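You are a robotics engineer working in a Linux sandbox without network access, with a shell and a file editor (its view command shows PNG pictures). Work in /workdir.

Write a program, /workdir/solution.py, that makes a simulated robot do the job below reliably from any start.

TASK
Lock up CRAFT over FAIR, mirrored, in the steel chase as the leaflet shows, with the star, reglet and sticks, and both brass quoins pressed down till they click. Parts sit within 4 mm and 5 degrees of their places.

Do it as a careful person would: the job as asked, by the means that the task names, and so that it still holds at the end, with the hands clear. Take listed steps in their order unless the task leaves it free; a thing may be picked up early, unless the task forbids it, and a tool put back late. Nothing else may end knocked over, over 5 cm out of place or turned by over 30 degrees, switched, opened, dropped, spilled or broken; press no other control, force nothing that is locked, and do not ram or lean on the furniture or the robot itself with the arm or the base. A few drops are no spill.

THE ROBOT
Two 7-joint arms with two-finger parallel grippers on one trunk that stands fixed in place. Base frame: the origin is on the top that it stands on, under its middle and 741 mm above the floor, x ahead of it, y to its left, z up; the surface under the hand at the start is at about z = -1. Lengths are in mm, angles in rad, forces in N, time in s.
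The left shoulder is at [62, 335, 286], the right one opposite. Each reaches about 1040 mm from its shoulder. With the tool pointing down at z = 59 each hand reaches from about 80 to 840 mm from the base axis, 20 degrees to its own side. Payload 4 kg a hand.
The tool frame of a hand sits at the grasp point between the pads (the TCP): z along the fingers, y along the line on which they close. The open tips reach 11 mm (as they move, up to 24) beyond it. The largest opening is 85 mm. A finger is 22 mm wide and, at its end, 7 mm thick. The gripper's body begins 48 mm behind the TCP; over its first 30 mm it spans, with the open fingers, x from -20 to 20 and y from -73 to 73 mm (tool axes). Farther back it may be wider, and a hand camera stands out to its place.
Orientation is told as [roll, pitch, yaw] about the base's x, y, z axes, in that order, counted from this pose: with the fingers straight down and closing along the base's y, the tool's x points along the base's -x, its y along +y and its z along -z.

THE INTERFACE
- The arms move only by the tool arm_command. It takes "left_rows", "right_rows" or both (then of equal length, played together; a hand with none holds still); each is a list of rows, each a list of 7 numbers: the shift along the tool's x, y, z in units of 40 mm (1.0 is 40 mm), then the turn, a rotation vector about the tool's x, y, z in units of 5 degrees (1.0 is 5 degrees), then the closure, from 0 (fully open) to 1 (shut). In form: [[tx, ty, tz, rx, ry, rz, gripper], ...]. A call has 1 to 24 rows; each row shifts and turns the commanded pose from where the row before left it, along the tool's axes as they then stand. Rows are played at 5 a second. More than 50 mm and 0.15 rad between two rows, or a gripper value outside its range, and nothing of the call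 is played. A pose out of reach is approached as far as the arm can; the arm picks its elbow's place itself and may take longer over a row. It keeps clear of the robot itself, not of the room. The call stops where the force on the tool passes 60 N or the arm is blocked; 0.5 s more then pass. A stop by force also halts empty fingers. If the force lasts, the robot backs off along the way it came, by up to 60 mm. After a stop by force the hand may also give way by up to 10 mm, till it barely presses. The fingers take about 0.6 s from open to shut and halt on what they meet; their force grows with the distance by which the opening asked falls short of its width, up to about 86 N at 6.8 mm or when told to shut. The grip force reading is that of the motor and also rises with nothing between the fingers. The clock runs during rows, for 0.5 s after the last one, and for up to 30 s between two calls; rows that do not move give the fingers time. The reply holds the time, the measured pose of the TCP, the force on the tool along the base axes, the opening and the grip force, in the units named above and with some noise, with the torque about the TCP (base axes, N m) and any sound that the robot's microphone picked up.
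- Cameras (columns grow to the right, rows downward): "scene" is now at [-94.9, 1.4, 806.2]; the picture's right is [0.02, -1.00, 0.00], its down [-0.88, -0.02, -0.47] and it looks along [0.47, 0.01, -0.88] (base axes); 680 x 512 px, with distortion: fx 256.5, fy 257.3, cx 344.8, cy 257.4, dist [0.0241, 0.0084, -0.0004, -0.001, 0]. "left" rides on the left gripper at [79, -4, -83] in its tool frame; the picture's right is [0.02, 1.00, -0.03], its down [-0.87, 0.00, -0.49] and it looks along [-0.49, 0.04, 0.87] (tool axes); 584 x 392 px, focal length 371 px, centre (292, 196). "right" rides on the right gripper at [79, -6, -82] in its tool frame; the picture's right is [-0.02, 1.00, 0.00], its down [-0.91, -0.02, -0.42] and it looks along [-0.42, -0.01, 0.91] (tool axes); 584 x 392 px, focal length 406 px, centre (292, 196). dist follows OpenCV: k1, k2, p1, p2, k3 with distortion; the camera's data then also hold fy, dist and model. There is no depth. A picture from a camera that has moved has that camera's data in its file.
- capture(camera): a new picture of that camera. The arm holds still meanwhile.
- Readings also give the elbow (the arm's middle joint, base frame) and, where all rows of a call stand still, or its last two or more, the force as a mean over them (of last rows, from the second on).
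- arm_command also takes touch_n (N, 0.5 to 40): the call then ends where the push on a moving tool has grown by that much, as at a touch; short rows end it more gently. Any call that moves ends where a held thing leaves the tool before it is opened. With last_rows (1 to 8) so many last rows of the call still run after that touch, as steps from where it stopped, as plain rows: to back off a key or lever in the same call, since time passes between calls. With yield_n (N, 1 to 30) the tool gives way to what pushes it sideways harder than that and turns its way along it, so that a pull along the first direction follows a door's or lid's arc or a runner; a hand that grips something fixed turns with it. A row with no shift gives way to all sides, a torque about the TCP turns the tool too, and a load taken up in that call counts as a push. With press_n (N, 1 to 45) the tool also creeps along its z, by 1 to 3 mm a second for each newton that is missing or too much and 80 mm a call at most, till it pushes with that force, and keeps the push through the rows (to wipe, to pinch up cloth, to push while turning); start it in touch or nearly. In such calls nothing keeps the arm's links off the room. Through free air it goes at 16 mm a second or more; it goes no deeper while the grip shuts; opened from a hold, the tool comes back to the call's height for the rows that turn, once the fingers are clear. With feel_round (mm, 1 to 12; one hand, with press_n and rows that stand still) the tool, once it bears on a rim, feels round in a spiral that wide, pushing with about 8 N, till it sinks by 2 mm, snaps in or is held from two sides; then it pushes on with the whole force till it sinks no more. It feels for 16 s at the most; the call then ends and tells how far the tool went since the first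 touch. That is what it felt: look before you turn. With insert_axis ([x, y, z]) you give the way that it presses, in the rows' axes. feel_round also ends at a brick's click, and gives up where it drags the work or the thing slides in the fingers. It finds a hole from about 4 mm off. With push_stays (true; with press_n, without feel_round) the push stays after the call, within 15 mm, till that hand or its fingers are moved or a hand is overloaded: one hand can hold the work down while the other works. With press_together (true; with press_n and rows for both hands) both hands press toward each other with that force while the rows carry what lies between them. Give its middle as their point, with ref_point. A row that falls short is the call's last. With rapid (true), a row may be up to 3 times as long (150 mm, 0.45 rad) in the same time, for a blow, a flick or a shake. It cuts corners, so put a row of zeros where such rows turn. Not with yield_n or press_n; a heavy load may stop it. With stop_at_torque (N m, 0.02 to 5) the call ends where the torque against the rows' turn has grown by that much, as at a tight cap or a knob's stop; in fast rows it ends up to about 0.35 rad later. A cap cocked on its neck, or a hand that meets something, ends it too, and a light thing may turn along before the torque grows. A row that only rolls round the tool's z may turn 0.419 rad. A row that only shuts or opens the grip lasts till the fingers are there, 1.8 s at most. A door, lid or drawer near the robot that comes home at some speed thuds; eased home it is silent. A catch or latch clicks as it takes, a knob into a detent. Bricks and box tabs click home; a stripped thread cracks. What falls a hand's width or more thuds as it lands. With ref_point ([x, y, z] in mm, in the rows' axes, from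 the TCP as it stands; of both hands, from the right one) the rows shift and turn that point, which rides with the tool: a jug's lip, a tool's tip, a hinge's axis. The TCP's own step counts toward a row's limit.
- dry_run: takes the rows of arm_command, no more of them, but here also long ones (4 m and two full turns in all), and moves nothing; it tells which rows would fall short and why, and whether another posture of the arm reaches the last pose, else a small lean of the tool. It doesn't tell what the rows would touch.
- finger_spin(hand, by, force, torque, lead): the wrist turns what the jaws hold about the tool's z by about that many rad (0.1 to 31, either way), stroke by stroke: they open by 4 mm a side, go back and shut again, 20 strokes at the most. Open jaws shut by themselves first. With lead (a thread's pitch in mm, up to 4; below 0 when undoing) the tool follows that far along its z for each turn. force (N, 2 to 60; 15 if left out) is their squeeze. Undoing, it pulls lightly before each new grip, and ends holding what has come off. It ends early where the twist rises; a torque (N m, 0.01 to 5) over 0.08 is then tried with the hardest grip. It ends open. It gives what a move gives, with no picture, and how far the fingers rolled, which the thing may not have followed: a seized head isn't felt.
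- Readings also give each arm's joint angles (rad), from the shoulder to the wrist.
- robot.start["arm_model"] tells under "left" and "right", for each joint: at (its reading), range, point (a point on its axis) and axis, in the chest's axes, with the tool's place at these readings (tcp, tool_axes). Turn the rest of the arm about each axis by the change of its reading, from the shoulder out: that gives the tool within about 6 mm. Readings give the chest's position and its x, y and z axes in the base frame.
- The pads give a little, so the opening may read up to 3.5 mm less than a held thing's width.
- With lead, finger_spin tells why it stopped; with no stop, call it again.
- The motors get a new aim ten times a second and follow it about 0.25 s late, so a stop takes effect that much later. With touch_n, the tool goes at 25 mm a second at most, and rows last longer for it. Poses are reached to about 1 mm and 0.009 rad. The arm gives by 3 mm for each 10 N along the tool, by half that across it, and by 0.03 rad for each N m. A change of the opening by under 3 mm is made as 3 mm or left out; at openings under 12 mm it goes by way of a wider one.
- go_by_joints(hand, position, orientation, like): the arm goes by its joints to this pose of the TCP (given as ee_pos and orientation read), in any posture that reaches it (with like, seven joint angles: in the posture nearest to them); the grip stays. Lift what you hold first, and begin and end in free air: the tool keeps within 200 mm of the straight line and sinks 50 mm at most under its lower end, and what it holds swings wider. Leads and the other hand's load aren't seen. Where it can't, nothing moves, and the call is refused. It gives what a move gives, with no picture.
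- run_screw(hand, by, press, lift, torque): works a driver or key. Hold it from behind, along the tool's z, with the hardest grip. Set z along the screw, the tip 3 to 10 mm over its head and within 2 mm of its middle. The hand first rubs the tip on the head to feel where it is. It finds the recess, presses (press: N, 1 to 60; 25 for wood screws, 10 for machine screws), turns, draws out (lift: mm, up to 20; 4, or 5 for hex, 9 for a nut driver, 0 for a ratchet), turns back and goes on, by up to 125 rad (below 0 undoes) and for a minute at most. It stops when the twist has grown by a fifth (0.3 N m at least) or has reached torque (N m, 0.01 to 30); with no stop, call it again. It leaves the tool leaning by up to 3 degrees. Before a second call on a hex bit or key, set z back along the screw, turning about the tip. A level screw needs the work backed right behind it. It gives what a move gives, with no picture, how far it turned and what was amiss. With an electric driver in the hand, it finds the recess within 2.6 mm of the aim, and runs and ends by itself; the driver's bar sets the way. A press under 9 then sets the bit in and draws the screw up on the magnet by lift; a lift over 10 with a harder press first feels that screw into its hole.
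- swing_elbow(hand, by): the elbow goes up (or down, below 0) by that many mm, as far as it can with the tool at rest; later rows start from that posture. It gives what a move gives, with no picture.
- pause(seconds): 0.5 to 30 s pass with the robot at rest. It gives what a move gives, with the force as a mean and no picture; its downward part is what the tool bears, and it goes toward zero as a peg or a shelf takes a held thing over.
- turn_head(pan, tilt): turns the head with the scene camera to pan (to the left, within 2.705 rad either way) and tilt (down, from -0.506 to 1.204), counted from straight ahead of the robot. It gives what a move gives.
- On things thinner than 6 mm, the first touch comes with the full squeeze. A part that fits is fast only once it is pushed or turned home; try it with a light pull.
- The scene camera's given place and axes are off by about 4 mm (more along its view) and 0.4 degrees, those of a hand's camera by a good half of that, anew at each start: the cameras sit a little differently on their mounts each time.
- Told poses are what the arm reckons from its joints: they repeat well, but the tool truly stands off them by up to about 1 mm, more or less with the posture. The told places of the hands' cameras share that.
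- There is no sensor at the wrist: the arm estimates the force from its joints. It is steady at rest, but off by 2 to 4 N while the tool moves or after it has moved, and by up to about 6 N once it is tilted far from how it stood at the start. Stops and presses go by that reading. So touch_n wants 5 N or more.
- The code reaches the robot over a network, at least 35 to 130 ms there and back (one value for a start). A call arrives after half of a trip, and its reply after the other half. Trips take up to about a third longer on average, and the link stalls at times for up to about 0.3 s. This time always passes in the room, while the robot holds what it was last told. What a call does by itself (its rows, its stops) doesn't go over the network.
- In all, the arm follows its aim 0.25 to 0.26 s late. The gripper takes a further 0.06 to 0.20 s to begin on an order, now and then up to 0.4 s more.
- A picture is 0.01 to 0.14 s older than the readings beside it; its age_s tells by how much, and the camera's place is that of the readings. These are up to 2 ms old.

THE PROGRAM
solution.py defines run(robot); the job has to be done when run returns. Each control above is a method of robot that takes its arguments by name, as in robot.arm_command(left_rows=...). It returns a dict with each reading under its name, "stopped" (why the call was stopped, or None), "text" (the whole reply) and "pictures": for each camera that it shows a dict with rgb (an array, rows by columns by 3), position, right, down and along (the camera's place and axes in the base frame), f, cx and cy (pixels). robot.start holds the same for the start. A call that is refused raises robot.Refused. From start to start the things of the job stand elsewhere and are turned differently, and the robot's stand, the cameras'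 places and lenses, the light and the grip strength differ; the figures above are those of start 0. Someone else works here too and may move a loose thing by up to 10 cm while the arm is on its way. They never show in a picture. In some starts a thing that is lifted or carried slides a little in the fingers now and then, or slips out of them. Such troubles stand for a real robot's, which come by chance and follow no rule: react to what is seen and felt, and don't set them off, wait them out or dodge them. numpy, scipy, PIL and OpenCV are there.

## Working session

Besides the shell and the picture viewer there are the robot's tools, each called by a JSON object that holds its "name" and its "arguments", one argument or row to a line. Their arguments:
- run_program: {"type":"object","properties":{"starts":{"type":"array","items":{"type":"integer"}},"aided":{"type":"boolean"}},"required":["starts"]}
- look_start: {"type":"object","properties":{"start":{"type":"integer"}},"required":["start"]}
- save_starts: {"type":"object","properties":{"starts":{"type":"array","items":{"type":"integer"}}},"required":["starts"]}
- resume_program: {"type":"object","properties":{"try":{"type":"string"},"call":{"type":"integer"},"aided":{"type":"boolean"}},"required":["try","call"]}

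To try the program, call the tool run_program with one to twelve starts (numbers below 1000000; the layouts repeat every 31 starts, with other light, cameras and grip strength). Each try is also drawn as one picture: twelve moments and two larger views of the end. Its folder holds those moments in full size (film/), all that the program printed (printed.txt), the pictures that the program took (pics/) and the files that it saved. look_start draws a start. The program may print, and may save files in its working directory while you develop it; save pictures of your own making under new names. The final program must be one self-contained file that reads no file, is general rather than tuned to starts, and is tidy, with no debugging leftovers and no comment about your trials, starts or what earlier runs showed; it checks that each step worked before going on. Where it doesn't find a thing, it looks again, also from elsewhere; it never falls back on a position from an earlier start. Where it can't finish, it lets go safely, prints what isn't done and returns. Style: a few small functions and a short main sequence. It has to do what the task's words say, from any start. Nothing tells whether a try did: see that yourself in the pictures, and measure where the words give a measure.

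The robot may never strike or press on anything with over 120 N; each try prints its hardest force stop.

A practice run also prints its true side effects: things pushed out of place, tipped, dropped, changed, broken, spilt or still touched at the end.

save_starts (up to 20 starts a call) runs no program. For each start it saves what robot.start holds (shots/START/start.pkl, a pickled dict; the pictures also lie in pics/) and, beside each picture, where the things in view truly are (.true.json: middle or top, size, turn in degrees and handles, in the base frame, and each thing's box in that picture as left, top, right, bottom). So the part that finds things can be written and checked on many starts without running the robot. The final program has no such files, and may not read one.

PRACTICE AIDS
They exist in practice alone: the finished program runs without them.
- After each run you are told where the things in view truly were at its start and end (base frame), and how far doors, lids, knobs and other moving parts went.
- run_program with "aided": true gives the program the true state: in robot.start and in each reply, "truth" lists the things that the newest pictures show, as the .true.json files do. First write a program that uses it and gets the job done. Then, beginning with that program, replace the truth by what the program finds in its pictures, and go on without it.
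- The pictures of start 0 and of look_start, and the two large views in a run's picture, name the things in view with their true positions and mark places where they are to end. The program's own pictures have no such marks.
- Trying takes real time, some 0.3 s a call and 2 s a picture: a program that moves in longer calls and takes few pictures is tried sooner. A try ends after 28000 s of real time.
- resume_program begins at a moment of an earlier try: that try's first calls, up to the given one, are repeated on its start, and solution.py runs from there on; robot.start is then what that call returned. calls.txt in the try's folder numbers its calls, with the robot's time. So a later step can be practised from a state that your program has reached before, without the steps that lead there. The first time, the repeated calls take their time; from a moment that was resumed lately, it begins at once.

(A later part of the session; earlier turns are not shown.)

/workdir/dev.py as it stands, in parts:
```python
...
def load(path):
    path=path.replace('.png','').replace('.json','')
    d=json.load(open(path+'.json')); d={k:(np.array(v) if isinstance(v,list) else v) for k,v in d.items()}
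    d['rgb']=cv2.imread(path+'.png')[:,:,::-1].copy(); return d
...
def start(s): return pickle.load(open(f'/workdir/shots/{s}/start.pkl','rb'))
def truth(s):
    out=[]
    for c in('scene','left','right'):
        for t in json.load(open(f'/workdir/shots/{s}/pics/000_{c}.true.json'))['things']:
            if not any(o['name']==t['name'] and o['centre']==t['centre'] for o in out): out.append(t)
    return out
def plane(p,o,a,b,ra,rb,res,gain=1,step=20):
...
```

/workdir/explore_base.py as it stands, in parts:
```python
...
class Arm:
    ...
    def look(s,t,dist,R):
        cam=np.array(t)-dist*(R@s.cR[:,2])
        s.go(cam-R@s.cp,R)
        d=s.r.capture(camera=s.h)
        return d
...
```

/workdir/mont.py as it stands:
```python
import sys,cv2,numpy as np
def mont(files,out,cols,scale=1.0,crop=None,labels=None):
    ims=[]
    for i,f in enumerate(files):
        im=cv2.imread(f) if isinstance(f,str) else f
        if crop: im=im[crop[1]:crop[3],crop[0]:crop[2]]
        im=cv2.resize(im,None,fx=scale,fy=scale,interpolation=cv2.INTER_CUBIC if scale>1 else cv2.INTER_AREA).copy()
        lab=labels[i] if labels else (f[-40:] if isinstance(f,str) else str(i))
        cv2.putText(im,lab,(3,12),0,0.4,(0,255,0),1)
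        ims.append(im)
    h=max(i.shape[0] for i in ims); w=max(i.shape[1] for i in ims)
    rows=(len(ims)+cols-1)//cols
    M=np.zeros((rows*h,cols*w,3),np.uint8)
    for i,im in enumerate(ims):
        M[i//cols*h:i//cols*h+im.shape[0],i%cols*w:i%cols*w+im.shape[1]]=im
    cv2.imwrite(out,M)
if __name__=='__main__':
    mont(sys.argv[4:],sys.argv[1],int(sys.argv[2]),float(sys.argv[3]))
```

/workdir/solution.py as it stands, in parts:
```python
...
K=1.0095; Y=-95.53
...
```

```bash
cd /workdir; head -27 runs/006_start0/printed.txt | sed "s/{'left_mean.*//"; python3 mont.py tmp/m.png 3 1 $(ls runs/006_start0/pics/*right.png | sed -n 2,7p)
```

```text
big [326.6 -43.9  59.1] err [-0.4 -0.4  0.1] [0.11 0.11 0.13] None F [-0.1, 0.5, 0.6] gap 85.1 0.1 {}
corr [326.8 -43.7  58.9] err [-0.2 -0.2 -0.1] [0.11 0.11 0.02] None F [0.0, 0.9, 0.8] gap 85.1 0.1 {}
corr [327.8 -42.9  58.9] err [ 0.8  0.6 -0.1] [0.11 0.11 0.02] None F [0.6, 0.6, 0.3] gap 85.1 0.1 {}
corr [327.  -44.   59.2] err [-0.  -0.5  0.2] [-0.4  -0.29 -0.04] None F [0.6, -0.3, 0.3] gap 85.1 0.1 {}
small [326.9 -43.8  59.2] err [-0.1  0.2  0.2] [ 0.11  0.06 -0.1 ] None F [0.1, -1.0, -0.2] gap 85.1 0.0 {}
small [327.  -44.7  58.9] err [ 0.1 -0.1 -0.1] [ 0.11  0.06 -0.1 ] None F [-0.2, -0.9, -0.2] gap 85.1 0.0 {}
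small [327.  -44.6  58.9] err [ 0.1  0.5 -0.1] [ 0.11  0.06 -0.1 ] None F [-0.3, -0.8, -0.4] gap 85.1 0.1 {}
grip [327.  -44.6  58.7] err [ 0.   0.  -0.2] [0. 0. 0.] None F [-0.2, -0.7, -0.4] gap 6.7 0.2 
down [326.3 -44.1  35. ] err [-0.7 -0.6  0. ] [-0.29  0.06 -0.1 ] None F [0.5, 0.1, -0.2] gap 6.7 0.1 {}
touch [326.9 -43.6  27.9] err [-0.1 -0.1  6.9] [-0.29  0.06 -0.1 ] stopped in row 15 (right hand): the force on the tool changed by as much as was asked; the commanded pose now lies on the row's line, as far along as the tool got F [0.3, 0.7, 1.7] gap 6.7 0.1 {'stopped in row 15 (right hand)': "the force on the tool changed by as much as was asked; the commanded pose now lies on the row's line, as far along as the tool got"}
still [326.9 -43.6  27.9] err [0. 0. 0.] [0. 0. 0.] None F [0.6, 0.8, 1.0] gap 6.7 0.0 
up [327.1 -43.8  34.7] err [ 0.1 -0.3 -0.3] [ 0.17  0.   -0.1 ] None F [1.1, 1.7, 0.2] gap 6.7 0.0 {}
touch [327.  -43.6  27.6] err [-0.  -0.1  6.6] [ 0.17  0.   -0.1 ] stopped in row 6 (right hand): the force on the tool changed by as much as was asked; the commanded pose now lies on the row's line, as far along as the tool got F [1.0, 0.5, 1.3] gap 6.7 0.7 {'stopped in row 6 (right hand)': "the force on the tool changed by as much as was asked; the commanded pose now lies on the row's line, as far along as the tool got"}
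still [327.1 -43.5  27.6] err [0.1 0.1 0. ] [0. 0. 0.] None F [1.0, 0.8, 1.0] gap 6.7 0.0 
up [326.2 -44.   35.1] err [-0.8 -0.5  0.1] [ 0.23 -0.    0.42] None F [0.7, 0.3, -0.3] gap 6.7 0.0 {}
side [333.4  19.6  34.3] err [ 0.4  0.8 -0.7] [-0.29 -0.11 -0.04] None F [0.3, 0.3, 0.1] gap 6.7 0.1 {}
push 13 [333.7  23.5  35.8] err [ 0.2 -0.3  0.8] [ 0.17 -0.11 -0.1 ] None F [0.6, -0.1, -0.1] gap 6.7 0.0 
push 12 [333.8  24.4  34.7] err [ 0.2 -0.4 -0.3] [-0.29 -0.11 -0.1 ] None F [0.7, 0.3, 0.8] gap 6.7 0.1 
push 11 [333.7  25.4  35.5] err [-0.  -0.4  0.5] [ 0.23 -0.11 -0.04] None F [0.8, 0.1, 0.0] gap 6.7 0.2 
push 10 [333.5  26.7  34.7] err [-0.3 -0.1 -0.3] [0.23 0.52 0.31] None F [0.5, -2.6, 1.4] gap 6.7 0.1 
push 9 [333.6  26.6  34.7] err [-0.3 -1.2 -0.3] [-0.29  0.11 -0.15] None F [-1.3, -3.3, 2.3] gap 6.4 0.0 
push 8 [333.6  26.7  34.7] err [-0.4 -2.1 -0.3] [-0.29  0.29 -0.27] None F [-1.4, -6.1, 1.6] gap 6.4 0.2 
push 7 [335.   30.5  35. ] err [0.9 0.7 0. ] [-0.11 -0.29  0.02] None F [-0.9, -5.5, 0.3] gap 6.7 0.1 
push 6 [334.8  30.6  35. ] err [ 0.6 -0.2  0. ] [0.29 0.11 0.3 ] None F [-0.1, -5.6, 0.2] gap 6.7 0.3 
side [332.4  22.1  35.9] err [-0.6  3.3  0.9] [ 0.23 -0.52  0.25] None F [0.1, -0.2, -0.3] gap 6.7 0.0 {}
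touch [334.2  28.9  34.1] err [ 0.2  0.1 -0.9] [-0.23  0.06 -0.27] None F [0.5, 0.4, 0.1] gap 6.7 0.0 {}
grip [331.7   6.4  79.2] err [ 0.1 -0.1 -0.3] [-0.11  0.   -0.  ] None F [-0.6, -0.3, 0.3] gap 59.9 0.1 
```

View /workdir/tmp/m.png

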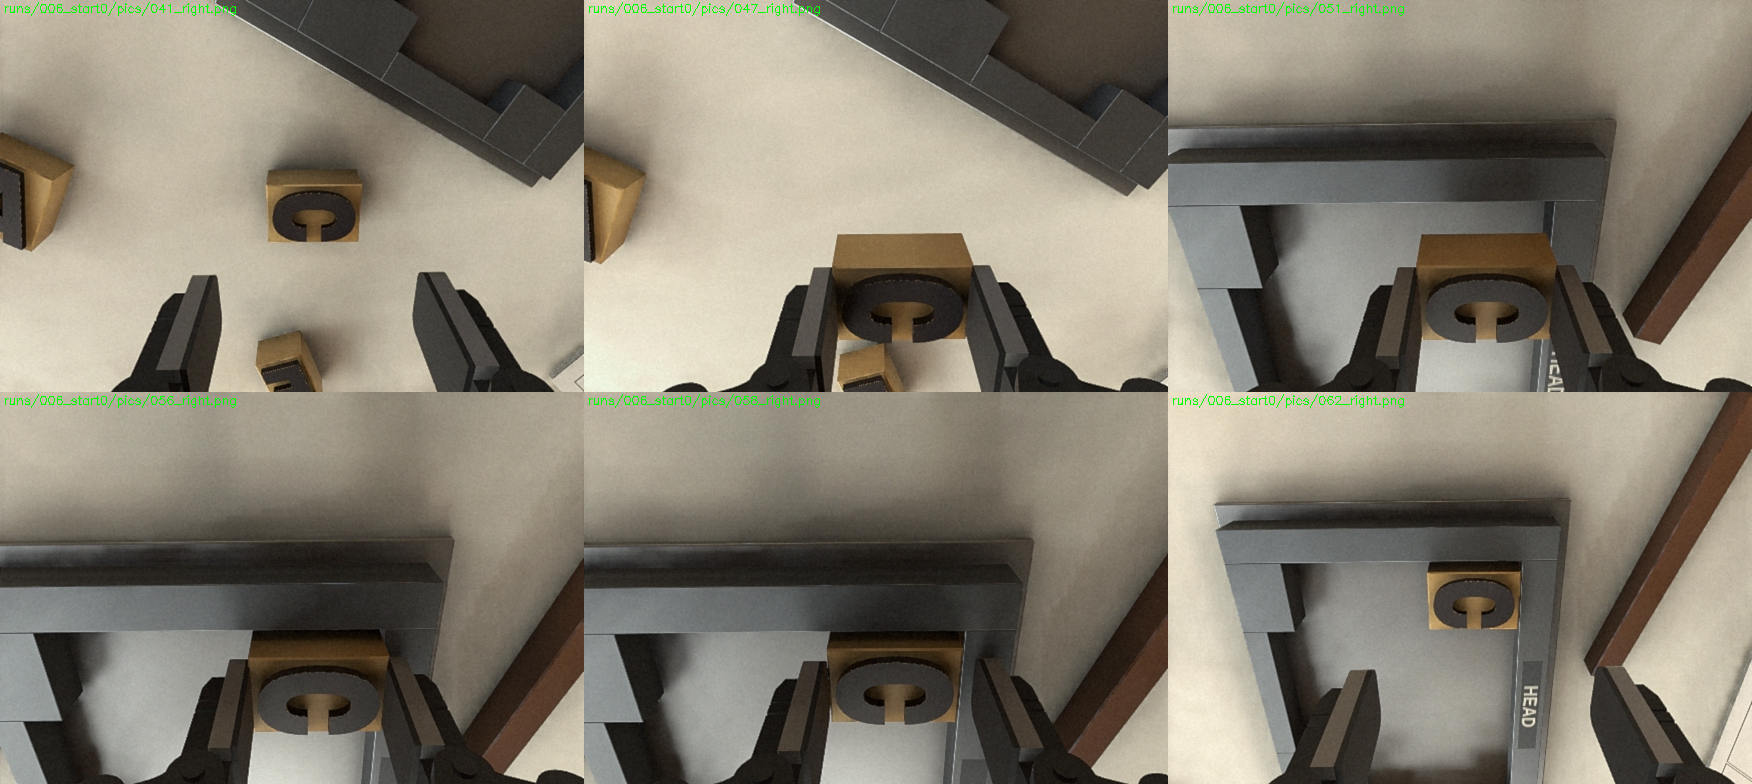

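```bash
cd /workdir; python3 - <<'E'
from dev import *
from scipy.optimize import least_squares
f=sorted(glob.glob('runs/004_start0/pics/*_left.png'))[:7]
P=[load(x) for x in f]
sift=cv2.SIFT_create(); K=[sift.detectAndCompute(cv2.cvtColor(p['rgb'],cv2.COLOR_RGB2GRAY),None) for p in P]
def ray(p,uv): 
    r=p['along']+(uv[0]-p['cx'])/p['f']*p['right']+(uv[1]-p['cy'])/p['f']*p['down']; return r/np.linalg.norm(r)
X=[]
for i in range(7):
  for j in range(i):
    for m,n in cv2.BFMatcher().knnMatch(K[i][1],K[j][1],k=2):
        if m.distance<.6*n.distance:
            a,b=ray(P[i],K[i][0][m.queryIdx].pt),ray(P[j],K[j][0][m.trainIdx].pt)
            t=np.linalg.lstsq(np.c_[a,-b],P[j]['position']-P[i]['position'],rcond=None)[0]
            A,B=P[i]['position']+t[0]*a,P[j]['position']+t[1]*b
            if np.linalg.norm(A-B)<1.5 and 100<t[0]<400: X.append((A+B)/2)
X=np.array(X); y=np.radians(-98); u=np.array([np.cos(y),np.sin(y),0]); v=np.array([-u[1],u[0],0])
Y=np.c_[(X-[606,-47,0])@u,(X-[606,-47,0])@v,X[:,2]+1]
s=least_squares(lambda c:Y[:,1]-c[0]-c[1]*Y[:,0]-c[2]*Y[:,2],[-100,0,.7],loss='cauchy'); print(len(X),s.x,np.degrees(np.arctan(s.x[2])))
t=np.arctan(s.x[2]); o=np.array([606,-47,-1])+s.x[0]*v; b=v*np.sin(t)+np.array([0,0,np.cos(t)])
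ims=[plane(p,o,u,b,(-250,250),(-20,370),.55) for p in P[1:]]
cv2.imwrite('tmp/m.png',np.max(ims,0))
E
```

```text
639 [-1.01113178e+02  1.02701952e-03  5.75654316e-01] 29.927068253119717
```

View /workdir/tmp/m.png

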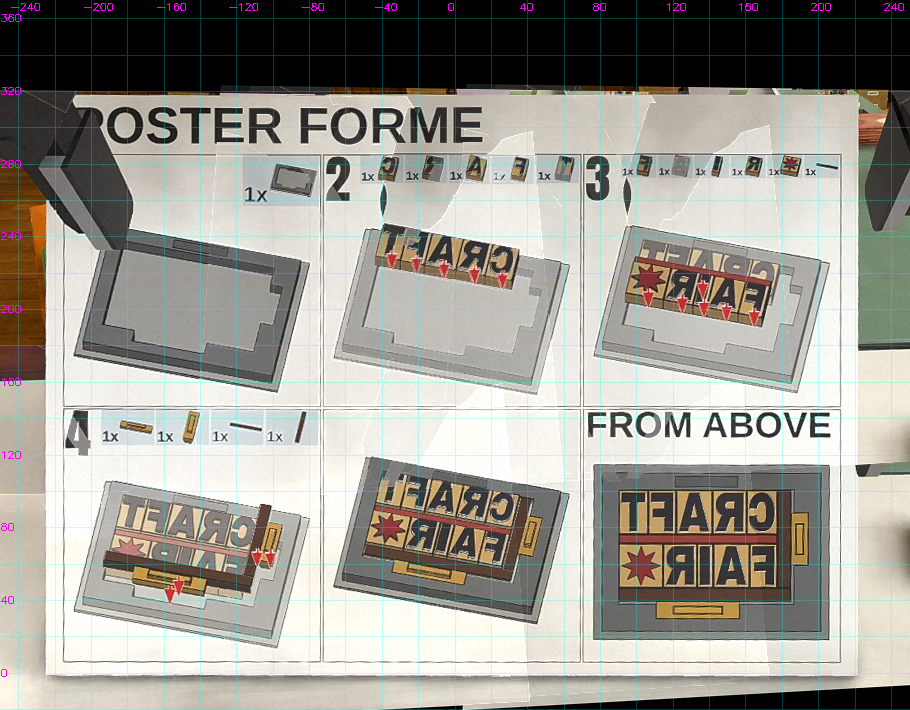

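```bash
mkdir -p /workdir/src; cd /workdir; cat > src/a_head.py <<'E'
"""Locks up CRAFT over FAIR, mirrored, in the steel chase.

Lengths are in mm and angles in degrees. A pose is [x, y, z, yaw, roll, pitch], a frame is its
4 x 4 matrix. The forme's frame lies on the table under the inner corner at the head and left
of the chase, with x along the lines of type and y toward the head. Sizes of the chase and the
parts are nominal and go with one scale, which is measured.
"""
import itertools
from dataclasses import dataclass
from functools import cached_property, lru_cache

import cv2
import numpy as np
from scipy.ndimage import map_coordinates
from scipy.optimize import least_squares
from scipy.spatial.transform import Rotation

FLOOR, WALL = 4, 19
WELL = [(0, 0), (159.6, 0), (159.6, -20.8), (172.8, -20.8), (172.8, -68.8), (159.6, -68.8),
        (159.6, -104), (110.8, -104), (110.8, -117.2), (34.4, -117.2), (34.4, -104), (0, -104)]
RIM = [(-15, 15), (184, 15), (184, -128.4), (-15, -128.4)]
FLANGE = [(-22.7, 22.7), (191.7, 22.7), (191.7, -136.1), (-22.7, -136.1)]
MIDDLE = np.array([84.5, -56.7, 0])

# The leaflet's sheet, and its drawings and titles as (x, y, width, height, darkness).
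SHEET, SHEET_SLOPE = (447, 320), 60
PRINT = [(-145, 200, 112, 72, .55), (-2, 200, 112, 72, .3), (141, 200, 112, 72, .35),
         (-145, 59, 112, 72, .35), (-2, 73, 112, 72, .7), (141, 66, 130, 96, .7),
         (-98, 301, 228, 20, .45), (140, 136, 134, 14, .45)]

SHOULDER = {"left": np.array([60., 330, 286]), "right": np.array([60., -330, 286])}
UPPER_ARM, FOREARM, WRIST = 421, 314, 310
DOWN = np.diag([-1., 1, -1, 1])


class Trouble(Exception):
    """A step did not work; it may work after a fresh look."""


# ---------------------------------------------------------------- geometry

def frame(pose):
    """The frames of one or more poses; missing angles are zero."""
    pose = np.asarray(pose, float)
    pose = np.concatenate([pose, np.zeros(pose.shape[:-1] + (6 - pose.shape[-1],))], -1)
    out = np.tile(np.eye(4), pose.shape[:-1] + (1, 1))
    out[..., :3, :3] = Rotation.from_euler("ZXY", pose[..., 3:], degrees=True).as_matrix()
    out[..., :3, 3] = pose[..., :3]
    return out


def pose_of(at):
    return np.r_[at[:3, 3], Rotation.from_matrix(at[:3, :3]).as_euler("ZXY", degrees=True)]


def carry(at, points):
    """Points given in one or more frames, told in the outer frame."""
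    points = np.asarray(points, float)
    origin = at[..., None, :3, 3] if points.ndim > 1 else at[..., :3, 3]
    return points @ np.swapaxes(at[..., :3, :3], -1, -2) + origin


def raised(pose, by):
    return pose + np.array([0, 0, by, 0, 0, 0])


def length(vectors):
    return np.linalg.norm(vectors, axis=-1)


def heading(vectors):
    return np.degrees(np.arctan2(vectors[..., 1], vectors[..., 0]))


def wrap(angle, period=360):
    return (angle + period / 2) % period - period / 2


def grid(*axes):
    return np.stack(np.meshgrid(*axes, indexing="ij"), -1).reshape(-1, len(axes)).astype(float)


def climb(score, guesses, steps, halvings=4):
    """Pattern search from the best of the guesses; score rates many rows at once."""
    guesses = np.atleast_2d(guesses)
    values = score(guesses)
    best, value = guesses[values.argmax()], values.max()
    moves = grid(*[(0, -step, step) if step else (0,) for step in steps])
    for _ in range(60):
        values = score(best + moves)
        if values.max() > value + 1e-9:
            best, value = best + moves[values.argmax()], values.max()
        elif halvings:
            moves, halvings = moves / 2, halvings - 1
        else:
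            break
    return best, value


E
cat > src/b_picture.py <<'E'
# ---------------------------------------------------------------- pictures

class Picture:
    """A picture with its camera's frame and lens; hidden marks what the fingers cover."""

    def __init__(self, data):
        self.data, self.rgb = data, np.asarray(data["rgb"], np.float32)
        self.camera = np.eye(4)
        self.camera[:3] = np.transpose([data[k] for k in ("right", "down", "along", "position")])
        self.grey = np.log(self.rgb.mean(2) + 20)
        self.hidden = np.zeros(self.grey.shape, np.uint8)

    def project(self, points, camera=None):
        camera, lens = self.camera if camera is None else camera, self.data
        local = (points - camera[:3, 3]) @ camera[:3, :3]
        depth = np.maximum(local[..., 2], 1)
        x, y = local[..., 0] / depth, local[..., 1] / depth
        if "dist" in lens:
            k1, k2, p1, p2, k3 = lens["dist"]
            r = x * x + y * y
            k = 1 + r * (k1 + r * (k2 + r * k3))
            x, y = (x * k + 2 * p1 * x * y + p2 * (r + 2 * x * x),
                    y * k + 2 * p2 * x * y + p1 * (r + 2 * y * y))
        return np.stack([lens["f"] * x + lens["cx"],
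                         lens.get("fy", lens["f"]) * y + lens["cy"]], -1)

    def ground(self, pixels, z):
        """Where the rays through pixels of a hand camera meet the height z."""
        flat = (np.asarray(pixels) - [self.data["cx"], self.data["cy"]]) / self.data["f"]
        rays = flat @ self.camera[:3, :2].T + self.camera[:3, 2]
        return self.camera[:3, 3] + rays * (z - self.camera[2, 3]) / np.minimum(rays[..., 2:], -.01)

    def shows(self, points):
        return sample(1 - self.hidden, self.project(points), 0) > 0

    def paint(self, image, points, value=1, border=1):
        """Fills the outline of the points in an image of this picture's size."""
        hull = cv2.convexHull(np.clip(self.project(points), -5000, 5000).round().astype(np.int32))
        cv2.fillConvexPoly(image, hull, value)
        cv2.polylines(image, [hull], True, value, border)


def sample(image, pixels, order=1):
    return map_coordinates(image, [pixels[..., 1], pixels[..., 0]], order=order)


def match_pattern(picture, points, darkness, guesses, steps):
    """The [x, y, z, yaw, scale] at which a pattern of light and dark fits best, and how well."""
    grey = cv2.GaussianBlur(picture.grey, (0, 0), 1.2)
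    pattern = (darkness.mean() - darkness) / darkness.std()

    def score(rows):
        pixels = picture.project(carry(frame(rows[:, :4]), points * rows[:, 4, None, None]))
        seen = sample(grey, np.clip(pixels, 0, np.array(grey.shape[::-1]) - 1))
        return (seen * pattern).mean(1) / (seen.std(1) + .05)

    return climb(score, guesses, steps)


def spot_chase(picture, guesses, spacing):
    """The chase as a dark oblong on the light table; the guesses are for its middle."""
    points = grid(np.arange(-126, 127, spacing), np.arange(-98, 99, spacing), [FLOOR])
    dark = (np.abs(points[:, :2]) < (109, 81)).all(1).astype(float)
    return match_pattern(picture, points, dark, guesses, (8, 8, 0, 4, .03))


def spot_leaflet(picture, chase):
    """The leaflet, which faces one of the long sides of the chase."""
    flat = grid(np.arange(-216, 217, 12), np.arange(4, 317, 12), [0])
    dark = sum(shade * np.clip((np.array([w, h]) / 2 - np.abs(flat[:, :2] - (x, y))) / 12 + .5,
                               0, 1).prod(1) for x, y, w, h, shade in PRINT)
    guesses = [[*carry(frame([*chase[:3], yaw]), [x, y, 0]), yaw + turn, .93]
               for yaw in (chase[3], chase[3] + 180)
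               for x, y, turn in grid(range(-140, 141, 20), range(110, 291, 20), range(-24, 25, 8))]
    return match_pattern(picture, carry(frame([0, 0, 0, 0, SHEET_SLOPE]), flat), dark, guesses,
                         (8, 8, 0, 3, .03))


E
cat > t_scene.py <<'E'
exec(open('src/a_head.py').read()+open('src/b_picture.py').read())
import dev,time
for s in range(40):
    t0=time.time()
    p=Picture(dev.start(s)['pictures']['scene'])
    c,v=spot_chase(p,grid(range(150,701,25),range(-400,401,25),[-4],range(0,180,15),[1.06]),14)
    c,v=spot_chase(p,c,3.5)
    l,w=spot_leaflet(p,c)
    T={t['name']:t for t in dev.truth(s)}; o=''
    if 'poster leaflet' in T:
        t=T['poster leaflet']; k=t['size'][0]/447; f=carry(frame([*t['centre'],t['yaw']]),[0,-101*k,0]); o+=f" leaf err {(l[:2]-f[:2]).round()} {wrap(l[3]-t['yaw']):.0f} {l[4]-k:.3f}"
    if 'steel chase' in T:
        t=T['steel chase']; o+=f" chase err {(c[:2]-t['centre'][:2]).round()} {wrap(c[3]-t['yaw'],180):.0f}"
    print(s,c[[0,1,3]].round(),round(c[4]-T['long spacing stick']['size'][0]/156.8,2),round(v,2),round(w,2),o)
print(time.time()-t0)
E
python3 t_scene.py
```

```text
0 [320. -38.  84.] -0.01 0.8 0.65 
1 [341.  38.  90.] -0.02 0.84 0.62 
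2 [ 339. -166.   97.] -0.03 0.79 0.65 
3 [328. -76.  90.] -0.03 0.83 0.54 
4 [505. -50.  -6.] -0.03 0.84 0.63  leaf err [-2.  0.] 0 -0.005
5 [332.  48.  94.] -0.01 0.8 0.4  leaf err [9. 8.] -1 0.010
6 [476.  -4.   2.] -0.01 0.83 0.5  leaf err [ 5. -8.] 0 -0.020
7 [215.  36.  94.] -0.04 0.84 0.49  leaf err [-3. -7.] 0 -0.022
8 [304.  86.  90.] -0.02 0.8 0.51  leaf err [2. 1.] -0 -0.011 chase err [-6.  2.] -0
9 [342. -16.  86.] -0.01 0.8 0.66 
10 [331.  30.  92.] 0.01 0.62 0.31 
11 [304.  93.  88.] -0.03 0.82 0.57  leaf err [-7. -1.] -0 -0.008
12 [249. -60.  83.] -0.02 0.79 0.48  leaf err [7. 4.] -1 0.003
13 [306. 112.  96.] -0.01 0.82 0.63  leaf err [12.  6.] -1 0.002
14 [347. -36.  96.] -0.01 0.8 0.64 
15 [ 316. -116.   88.] -0.02 0.83 0.46 
16 [262. -29.  94.] -0.03 0.75 0.34  leaf err [-345. -130.] -157 -0.005 chase err [-6. -1.] 0
17 [328.  58.  92.] -0.01 0.85 0.65  leaf err [11. -7.] -1 0.002
18 [336.   8.  96.] -0.01 0.81 0.53  leaf err [14.  9.] -0 0.002
19 [322.  38.  84.] -0.01 0.76 0.52  leaf err [9. 0.] -1 0.008
20 [ 298. -116.   84.] -0.03 0.79 0.48 
21 [330.  22.  84.] 0.0 0.79 0.54  chase err [ 2. 16.] -1
22 [314. -14.  85.] -0.02 0.81 0.45  leaf err [5. 2.] -1 -0.011 chase err [-0.  4.] 0
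23 [271.  32.  84.] -0.03 0.84 0.54  leaf err [-2.  3.] 2 -0.019
24 [314.   3.  92.] 0.01 0.78 0.54 
25 [316.  28.  84.] -0.03 0.82 0.45  leaf err [10. -3.] -1 0.013
26 [290. -32.  89.] -0.03 0.79 0.62  leaf err [-3.  0.] -2 -0.015
27 [344.  36.  90.] -0.02 0.81 0.44  leaf err [  4. -13.] 7 -0.042 chase err [ 6. -0.] -0
28 [329.  28.  94.] -0.02 0.58 0.29 
29 [332. -50.  95.] -0.02 0.75 0.43  leaf err [10. -3.] -1 -0.000
30 [ 330. -102.   87.] -0.03 0.79 0.68 
31 [310. -41.  84.] -0.02 0.79 0.67  leaf err [-4.  4.] -0 -0.012
32 [342.  42.  90.] -0.01 0.82 0.6 
33 [ 320. -220.    4.] -0.04 0.53 0.23 
34 [324. -74.  90.] -0.02 0.83 0.59  leaf err [5. 6.] -1 -0.005
35 [508. -53.  -6.] -0.01 0.85 0.69  leaf err [ 4. -5.] 1 -0.001
36 [331.  36.  94.] -0.03 0.78 0.62  leaf err [ 8. -2.] -1 -0.005
37 [472.  -4.   2.] -0.02 0.82 0.69  leaf err [ 3. -8.] -0 -0.012
38 [218.  45.  95.] -0.04 0.85 0.74  leaf err [0. 4.] 0 -0.005
39 [304.  86.  90.] -0.03 0.79 0.59  leaf err [4. 2.] 1 -0.024 chase err [-8.  2.] 0
0.9213426113128662
```

```bash
cd /workdir; cat > src/c_edges.py <<'E'
def find_edges(picture, camera, edges, reach):
    """For short edges in space: which are seen, a pixel on each as seen, and their normals."""
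    along = np.linspace(.15, .85, 9)[:, None]
    pixels = picture.project(edges[:, :1] + along * (edges[:, 1:] - edges[:, :1]), camera)
    normals = (pixels[:, -1] - pixels[:, 0])[:, ::-1] * (-1, 1)
    normals /= length(normals)[:, None] + 1e-9
    offsets = np.arange(-reach - 1, reach + 1.01, .125)
    across = pixels[:, :, None] + offsets[:, None] * normals[:, None, None]
    profile = sample(cv2.GaussianBlur(picture.grey, (0, 0), .7), across).mean(1)
    contrast = np.abs(profile[:, 16:] - profile[:, :-16])
    seen = (contrast.max(1) > .06) & sample(1 - picture.hidden, across, 0).all((1, 2))
    found = pixels[:, 4] + offsets[contrast.argmax(1) + 8, None] * normals
    return seen, found[seen], normals[seen]


def chase_edges(eye):
    """Pieces of those edges of the chase that stand out alone as seen from the eye."""
    edges = []
    for outline, z, usable in ((WELL, WALL, lambda slant: not 0 < slant < .25),
                               (WELL, FLOOR, lambda slant: slant > .45),
                               (RIM, WALL, lambda slant: slant > .55 or slant < -.25),
                               (FLANGE, FLOOR, lambda slant: 0 < slant < .4)):
        corners = np.c_[outline, np.full(len(outline), z)]
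        for a, b in zip(corners, np.roll(corners, -1, 0)):
            inward = np.cross(b - a, [0, 0, 1]) / length(b - a)
            if usable((eye - a) @ inward / (eye[2] - z)):
                points = np.linspace(a, b, int(length(b - a) / 13) + 1)
                edges += zip(points[:-1], points[1:])
    return np.array(edges)


def fit_chase(pictures, guess, spread, reaches):
    """Fits the forme's [x, y, yaw, scale] and the six errors of the camera's mount to the edges
    in the pictures. Gives these and the share of the edges that agree."""
    def in_view(values, picture, edges):
        at = frame([values[0], values[1], 0, values[2]])
        return picture.camera @ frame(values[4:]), carry(at, edges * values[3])

    def errors(change):
        misses = []
        for picture, model, (seen, pixels, normals) in zip(pictures, models, found):
            camera, middles = in_view(guess + change * spread, picture, model[seen].mean(1))
            misses.append(((picture.project(middles, camera) - pixels) * normals).sum(1))
        return np.concatenate(misses)

    to_forme = np.linalg.inv(frame([guess[0], guess[1], 0, guess[2]]))
    models = [chase_edges(carry(to_forme, p.camera[:3, 3]) / guess[3]) for p in pictures]
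    change = np.zeros(len(guess))
    for reach in reaches:
        found = [find_edges(p, *in_view(guess + change * spread, p, model), reach)
                 for p, model in zip(pictures, models)]
        change = least_squares(lambda c: np.r_[errors(c), np.tile(c / 10, 50)], change,
                               loss="cauchy", f_scale=reach / 5).x
    return guess + change * spread, np.sum(np.abs(errors(change)) < 1) / (len(errors(change)) + 5)


E
cat > src/e_hand.py <<'E'
# ---------------------------------------------------------------- hands

def tip(opening):
    """How far the fingertips reach beyond the TCP."""
    return np.sqrt(57.5 ** 2 - (opening / 2 - 5.5) ** 2) - 33


def finger_balls(opening):
    """The finger on the +y side as balls (x, y, z, radius) in the hand's frame."""
    y, z = opening / 2, -tip(opening)
    return np.array([(x, y + 3.5, z + 3.5, 3.5) for x in (-8, -3, 3, 8)]
                    + [(x, y + 6.5, z + up, 6.5) for x in (-5, 5) for up in (13, 23, 33)]
                    + [(0, y + 18, z + 55, 18), (0, 50, 68, 22)])


def hand_balls(opening):
    body = [(0, 0, z, 43) for z in range(120, 330, 40)] + [(0, 0, 75, 28), (42, 0, 95, 18)]
    camera = [(-83, 0, 98, 23), (-62, -28, 148, 25), (-62, 28, 148, 25)]
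    return np.vstack([finger_balls(opening), finger_balls(opening) * (1, -1, 1, 1), body, camera])


def divide(poses, step=40, turn=8):
    """Poses along the straight legs through the given ones, without the first."""
    legs = []
    for a, b in zip(poses[:-1], poses[1:]):
        count = max(1, length(b[:3] - a[:3]) / step, np.abs(b[3:] - a[3:]).sum() / turn)
        legs.append(np.linspace(a, b, int(np.ceil(count)) + 1)[1:])
    return np.vstack(legs)


class Hand:
    """One arm. In the hand's frame the fingers point to -z and close along y, and the camera
    is on the -x side. Told heights are shifted so that the table is at z = 0."""

    def __init__(self, robot, name):
        self.robot, self.name, self.reply = robot, name, robot.start
        self.shoulder, self.side = SHOULDER[name], np.sign(SHOULDER[name][1])
        self.shift, self.mount_error = np.zeros(3), np.eye(4)
        self.opening, self.aim = 85, self.unwound(self.measured())
        self.mount = np.linalg.inv(frame(self.aim)) @ Picture(robot.start["pictures"][name]).camera
        self.home = self.unwound(np.array([330, 540 * self.side, 340, 180 + 38 * self.side, 0, 0]))

    def reading(self, what):
        return np.array(self.reply[f"{self.name}_{what}"])

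    def measured(self):
        turn = Rotation.from_euler("xyz", self.reading("orientation"))
        return np.r_[self.reading("ee_pos") + self.shift, turn.as_euler("ZXY", degrees=True)]

    def wrist(self, poses):
        """The wrist's place, counted from the shoulder."""
        return carry(frame(poses), [0, 0, WRIST]) - self.shoulder

    def twist(self, poses):
        """The hand's turn against the arm; the last joint allows nearly 0 to 360."""
        return poses[..., 3] - heading(self.wrist(poses))

    def unwound(self, poses):
        poses = np.array(poses, float)
        poses[..., 3] -= self.twist(poses) // 360 * 360
        return poses

    def rows(self, path):
        frames = frame([self.aim, *path]) @ DOWN
        steps = np.linalg.inv(frames[:-1]) @ frames[1:]
        turns = Rotation.from_matrix(steps[:, :3, :3]).as_rotvec(degrees=True)
        closure = np.full(len(steps), 1 - self.opening / 85)
        return {f"{self.name}_rows": np.c_[steps[:, :3, 3] / 40, turns / 5, closure].tolist()}

    def trust_reading(self, share):
        """Draws the pose that is believed to be commanded toward the measured one."""
        miss = self.measured() - self.aim
        self.aim = self.aim + share * np.r_[miss[:3], wrap(miss[3:])]

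    def move(self, *poses, step=40, **options):
        """Goes through the poses; tells whether it arrived without a stop."""
        path = np.vstack([divide([self.aim, *poses], step), poses[-1]])
        for first in range(0, len(path), 24):
            self.reply = self.robot.arm_command(**self.rows(path[first:first + 24]), **options)
            self.aim = path[first:first + 24][-1]
            if self.reply["stopped"] or "out of reach" in self.reply["text"]:
                self.trust_reading(1)
                return False
        return True

    def follow(self, path):
        if not self.move(*path):
            raise Trouble(f"the {self.name} hand stopped on its way: {self.reply['stopped']}")
        self.trust_reading(.3)

    def can_follow(self, path):
        try:
            return "fall short" not in self.robot.dry_run(**self.rows(path))["text"]
        except self.robot.Refused:
            return False

    def set_opening(self, opening):
        self.opening = float(np.clip(opening, 0, 85))
        self.move(self.aim)

    def capture(self):
        picture = Picture(self.robot.capture(camera=self.name)["pictures"][self.name])
        picture.camera = frame(self.shift) @ picture.camera @ self.mount_error
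        picture.hand, gap = frame(self.measured()), self.reading("finger_gap")
        y, z = gap / 2, -tip(gap)
        pad = [(y, z), (y + 7, z), (y + 14, z + 7), (y + 14, z + 45), (y, z + 45)]
        links = [(y, z + 40), (y + 34, z + 38), (70, 62), (10, 62)]
        for side, (outline, half) in itertools.product((-1, 1), ((pad, 11), (links, 17))):
            corners = [(x, side * y, z) for y, z in outline for x in (-half, half)]
            picture.paint(picture.hidden, carry(picture.hand, corners), border=7)
        return picture


E
cat > src/f_plan.py <<'E'
# ---------------------------------------------------------------- planning

def solid(at, low, high, margin):
    """An obstacle: a box in a frame, grown by a margin."""
    low, high = np.array(low, float), np.array(high, float)
    return np.linalg.inv(at @ frame((low + high) / 2)), (high - low) / 2, margin


ROBOT = [solid(frame([60, 330, 0]), (0, 0, 0), (0, 0, 400), 56),
         solid(frame([60, -330, 0]), (0, 0, 0), (0, 0, 400), 56),
         solid(frame([10, 0, 0, 0, 0, -8]), (0, 0, 0), (0, 0, 850), 32),
         solid(np.eye(4), (-130, -20, 0), (60, 20, 100), 15),
         solid(np.eye(4), (-20, -20, 0), (20, 20, 30), 35)]
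TABLE = solid(np.eye(4), (-2000, -2000, -100), (2000, 2000, 0), 0)


def distance(points, solids):
    nearest = np.full(points.shape[:-1], 1000.)
    for inverse, half, margin in solids:
        beyond = np.abs(points @ inverse[:3, :3].T + inverse[:3, 3]) - half
        inside = np.minimum(beyond.max(-1), 0)
        nearest = np.minimum(nearest, length(np.maximum(beyond, 0)) + inside - margin)
    return nearest


def room(hand, poses, balls, solids):
    """The clearance of hand and forearm at each pose; negative also where it is out of reach."""
    frames, wrist = frame(poses), hand.wrist(poses)
    reach, bearing = length(wrist), np.radians(heading(wrist))
    bend = np.arccos(np.clip((reach ** 2 + FOREARM ** 2 - UPPER_ARM ** 2) / (2 * reach * FOREARM),
                             -1, 1))
    slope = np.arcsin(wrist[:, 2] / reach) - bend
    forearm = np.c_[np.cos(slope) * np.cos(bearing), np.cos(slope) * np.sin(bearing), np.sin(slope)]
    arm = hand.shoulder + wrist[:, None] - forearm[:, None] * np.array([[60], [120], [180]])
    clear = np.minimum((distance(carry(frames, balls[:, :3]), solids) - balls[:, 3]).min(1),
                       distance(arm, solids).min(1) - 50)
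    possible = ((252 < reach) & (reach < 726) & (np.abs(hand.twist(poses) - 180) < 168)
                & ((forearm * frames[:, :3, 2]).sum(1) < .37))
    return np.where(possible, clear, -100)


def route(hand, start, goal, balls, solids):
    """A clear path that swings round the arm's base, by a detour if need be, or None."""
    def polar(pose):
        arm, bearing = pose[:2] - hand.shoulder[:2], heading(hand.wrist(pose))
        return np.r_[length(arm), 8 * (bearing + wrap(heading(arm) - bearing)), pose[2:]]

    a, b, dice = polar(start), polar(goal), np.random.default_rng(0)
    tight = min(0, room(hand, start[None], balls, solids)[0])
    for spread in np.linspace(0, 1, 150):
        detour = [a + share * (b - a) + dice.uniform((-200, -300, 0, -90, 0, -40),
                                                     (200, 300, 250, 90, 0, 40)) * spread
                  for share in (np.sort(dice.random(2)) if spread else ())]
        path = divide([a, *detour, b], 30)
        angle = np.radians(path[:, 1] / 8)
        path[:, :2] = hand.shoulder[:2] + path[:, :1] * np.c_[np.cos(angle), np.sin(angle)]
        needed = np.where(np.arange(len(path)) < 3, tight, 0)
        if (room(hand, path, balls, solids) >= needed).all():
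            return path
    return None


def coarse(path, count=7):
    """A few poses of a path, enough for a dry run."""
    return path[::-1][::int(np.ceil(len(path) / count))][::-1]


def effort(hand, poses):
    """A cost that favours an easy posture near the present one."""
    return (np.abs(hand.twist(poses) - 180) / 150 + np.abs(poses[:, 3] - hand.aim[3]) / 400
            + np.abs(length(hand.wrist(poses)) - 450) / 250 + np.abs(poses[:, 5]) / 40
            + length(poses[:, :3] - hand.aim[:3]) / 600)


E
cat > src/g_tmp.py <<'E'
class Bench:
    def __init__(self, robot):
        self.robot = robot
        self.hands = [Hand(robot, name) for name in SHOULDER]
        self.fixed, self.things = [TABLE, *ROBOT], []

    def solids(self):
        return self.fixed

    def park(self, hand):
        if length(hand.aim - hand.home) > 10:
            path = route(hand, hand.aim, hand.home, hand_balls(hand.opening), self.solids())
            hand.follow(path)

    def reach(self, hand, pose):
        path = route(hand, hand.aim, pose, hand_balls(85), self.solids())
        if path is None: print('no route',hand.name,pose.round()); return False
        for other in self.hands:
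            if other is not hand: self.park(other)
        if not hand.can_follow(coarse(path)):
            print('dry fail',hand.name,hand.aim.round(),pose.round(),hand.twist(pose).round(),hand.robot.dry_run(**hand.rows(coarse(path)))['text'][-230:]); return False
        hand.opening=85
        hand.follow(path)
        return True

    def look(self, point, away, hands=None, twists=None, slant_weight=1):
        options = []
        for hand in hands or self.hands:
            poses = grid([0], [0], [0], range(0, 360, 20), [0], (-20, 0, 12, 24, 45, 60))
            poses[:, :3] = point - carry(frame(poses), carry(hand.mount, [0, -.08 * away, away]))
            poses = hand.unwound(poses)
            eyes = carry(frame(poses), hand.mount[:3, 3])
            sight = point + (eyes - point)[:, None] * np.linspace(.15, .9, 12)[:, None]
            good = (room(hand, poses, hand_balls(85), self.solids()) > 15) & (distance(sight, self.fixed).min(1) > 5)
            cost = effort(hand, poses) + slant_weight*np.degrees(np.arccos((eyes - point)[:, 2] / length(eyes - point))) / 12
            if twists is not None: cost += np.abs(hand.twist(poses)-twists)/10
            options += [(c, hand, pose) for c, pose in zip(cost[good], poses[good])]
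        for _, hand, pose in sorted(options, key=lambda option: option[0])[:12]:
            if self.reach(hand, pose):
                print('look',hand.name,np.round(point),pose.round(),hand.twist(pose).round(),(hand.measured()-pose).round(1)[:3],hand.reading('joint angles').round(1))
                return hand.capture()
        print('no view',point)

def straighten(hand):
    hand.move(np.r_[hand.aim[:2], 400, hand.aim[3:]])
    goal=np.r_[hand.home[:2],400,hand.home[3:]]
    hand.move(np.r_[400,380*hand.side, 400, hand.aim[3:]])
    print(hand.reading('joint angles'))
    a=hand.robot.start['arm_model'][hand.name]['axis'][0][2]
    hand.reply=hand.robot.go_by_joints(hand=hand.name,position=(goal[:3]-hand.shift).tolist(),orientation=[0,0,float(np.radians(wrap(goal[3])))],like=[float(.66*hand.side*a),.15,0,1.45,0,1.55,0])
    hand.aim=hand.unwound(hand.measured())
    print(a,hand.reading('joint angles'),hand.reply['stopped'],hand.aim.round(1))
    hand.follow([hand.home])

def run(robot):
    import pickle
    b=Bench(robot)
    for h in b.hands: h.move(np.r_[h.aim[:2], 400, h.aim[3:]])
    for h in b.hands: straighten(h)
    p=Picture(robot.capture(camera='scene')['pictures']['scene'])
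    c,v=spot_chase(p,grid(range(150,701,25),range(-400,401,25),[-4],range(0,180,15),[1.06]),14)
    c,v=spot_chase(p,c,3.5)
    l,w=spot_leaflet(p,c); print(c,v,l,w)
    k=l[4]
    b.fixed.append(solid(frame([l[0],l[1],0,l[3],SHEET_SLOPE]),(-SHEET[0]/2*k,0,-190),(SHEET[0]/2*k,SHEET[1]*k,0),15))
    c[2]=0; c[3]=l[3]+wrap(c[3]-l[3],180); out={'leaf':l}
    for h in b.hands:
        pose=h.unwound([c[0],c[1],70,heading(c[:2]-h.shoulder[:2])+180,0,0]); pose[3]+=wrap(c[3]-pose[3],90)
        b.reach(h,pose); h.opening=14; h.move(raised(pose,-25))
        h.move(raised(pose,-58),step=1.5,touch_n=5)
        h.shift[2]=FLOOR*c[4]+tip(14)-h.measured()[2]; h.aim[2]+=h.shift[2]; print('shift',h.shift,h.reading('wrist_force'))
        h.move(raised(pose,30))
        pics=[b.look(c[:3],270,[h],t,.3) for t in (50,135,225,310)]
        c2,v=spot_chase(pics[1],c,3.5)
        o=carry(frame(c2[:4]),-MIDDLE*c2[4])
        x,share=fit_chase(pics,np.r_[o[:2],c2[3:],np.zeros(6)],np.array([10,10,5,.05,2,2,2,.3,.3,.3]),(10,7,4,3,2,2))
        print('chase',c2.round(2),v,'fit',x.round(3),share)
        h.mount_error=frame(x[4:]); out[h.name]=(h.shift,x)
    pickle.dump(out,open('cal.pkl','wb'))
    F=frame(c[:4])
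    for u,v in [(0,100),(0,-200),(300,-200),(300,100),(480,0),(-300,100),(-300,-200),(-480,0)]:
        b.look(carry(F,[u,v,0]),400)
E
cat src/{a_head,b_picture,c_edges,e_hand,f_plan,g_tmp}.py > solution.py
```

```text
(no output)
```

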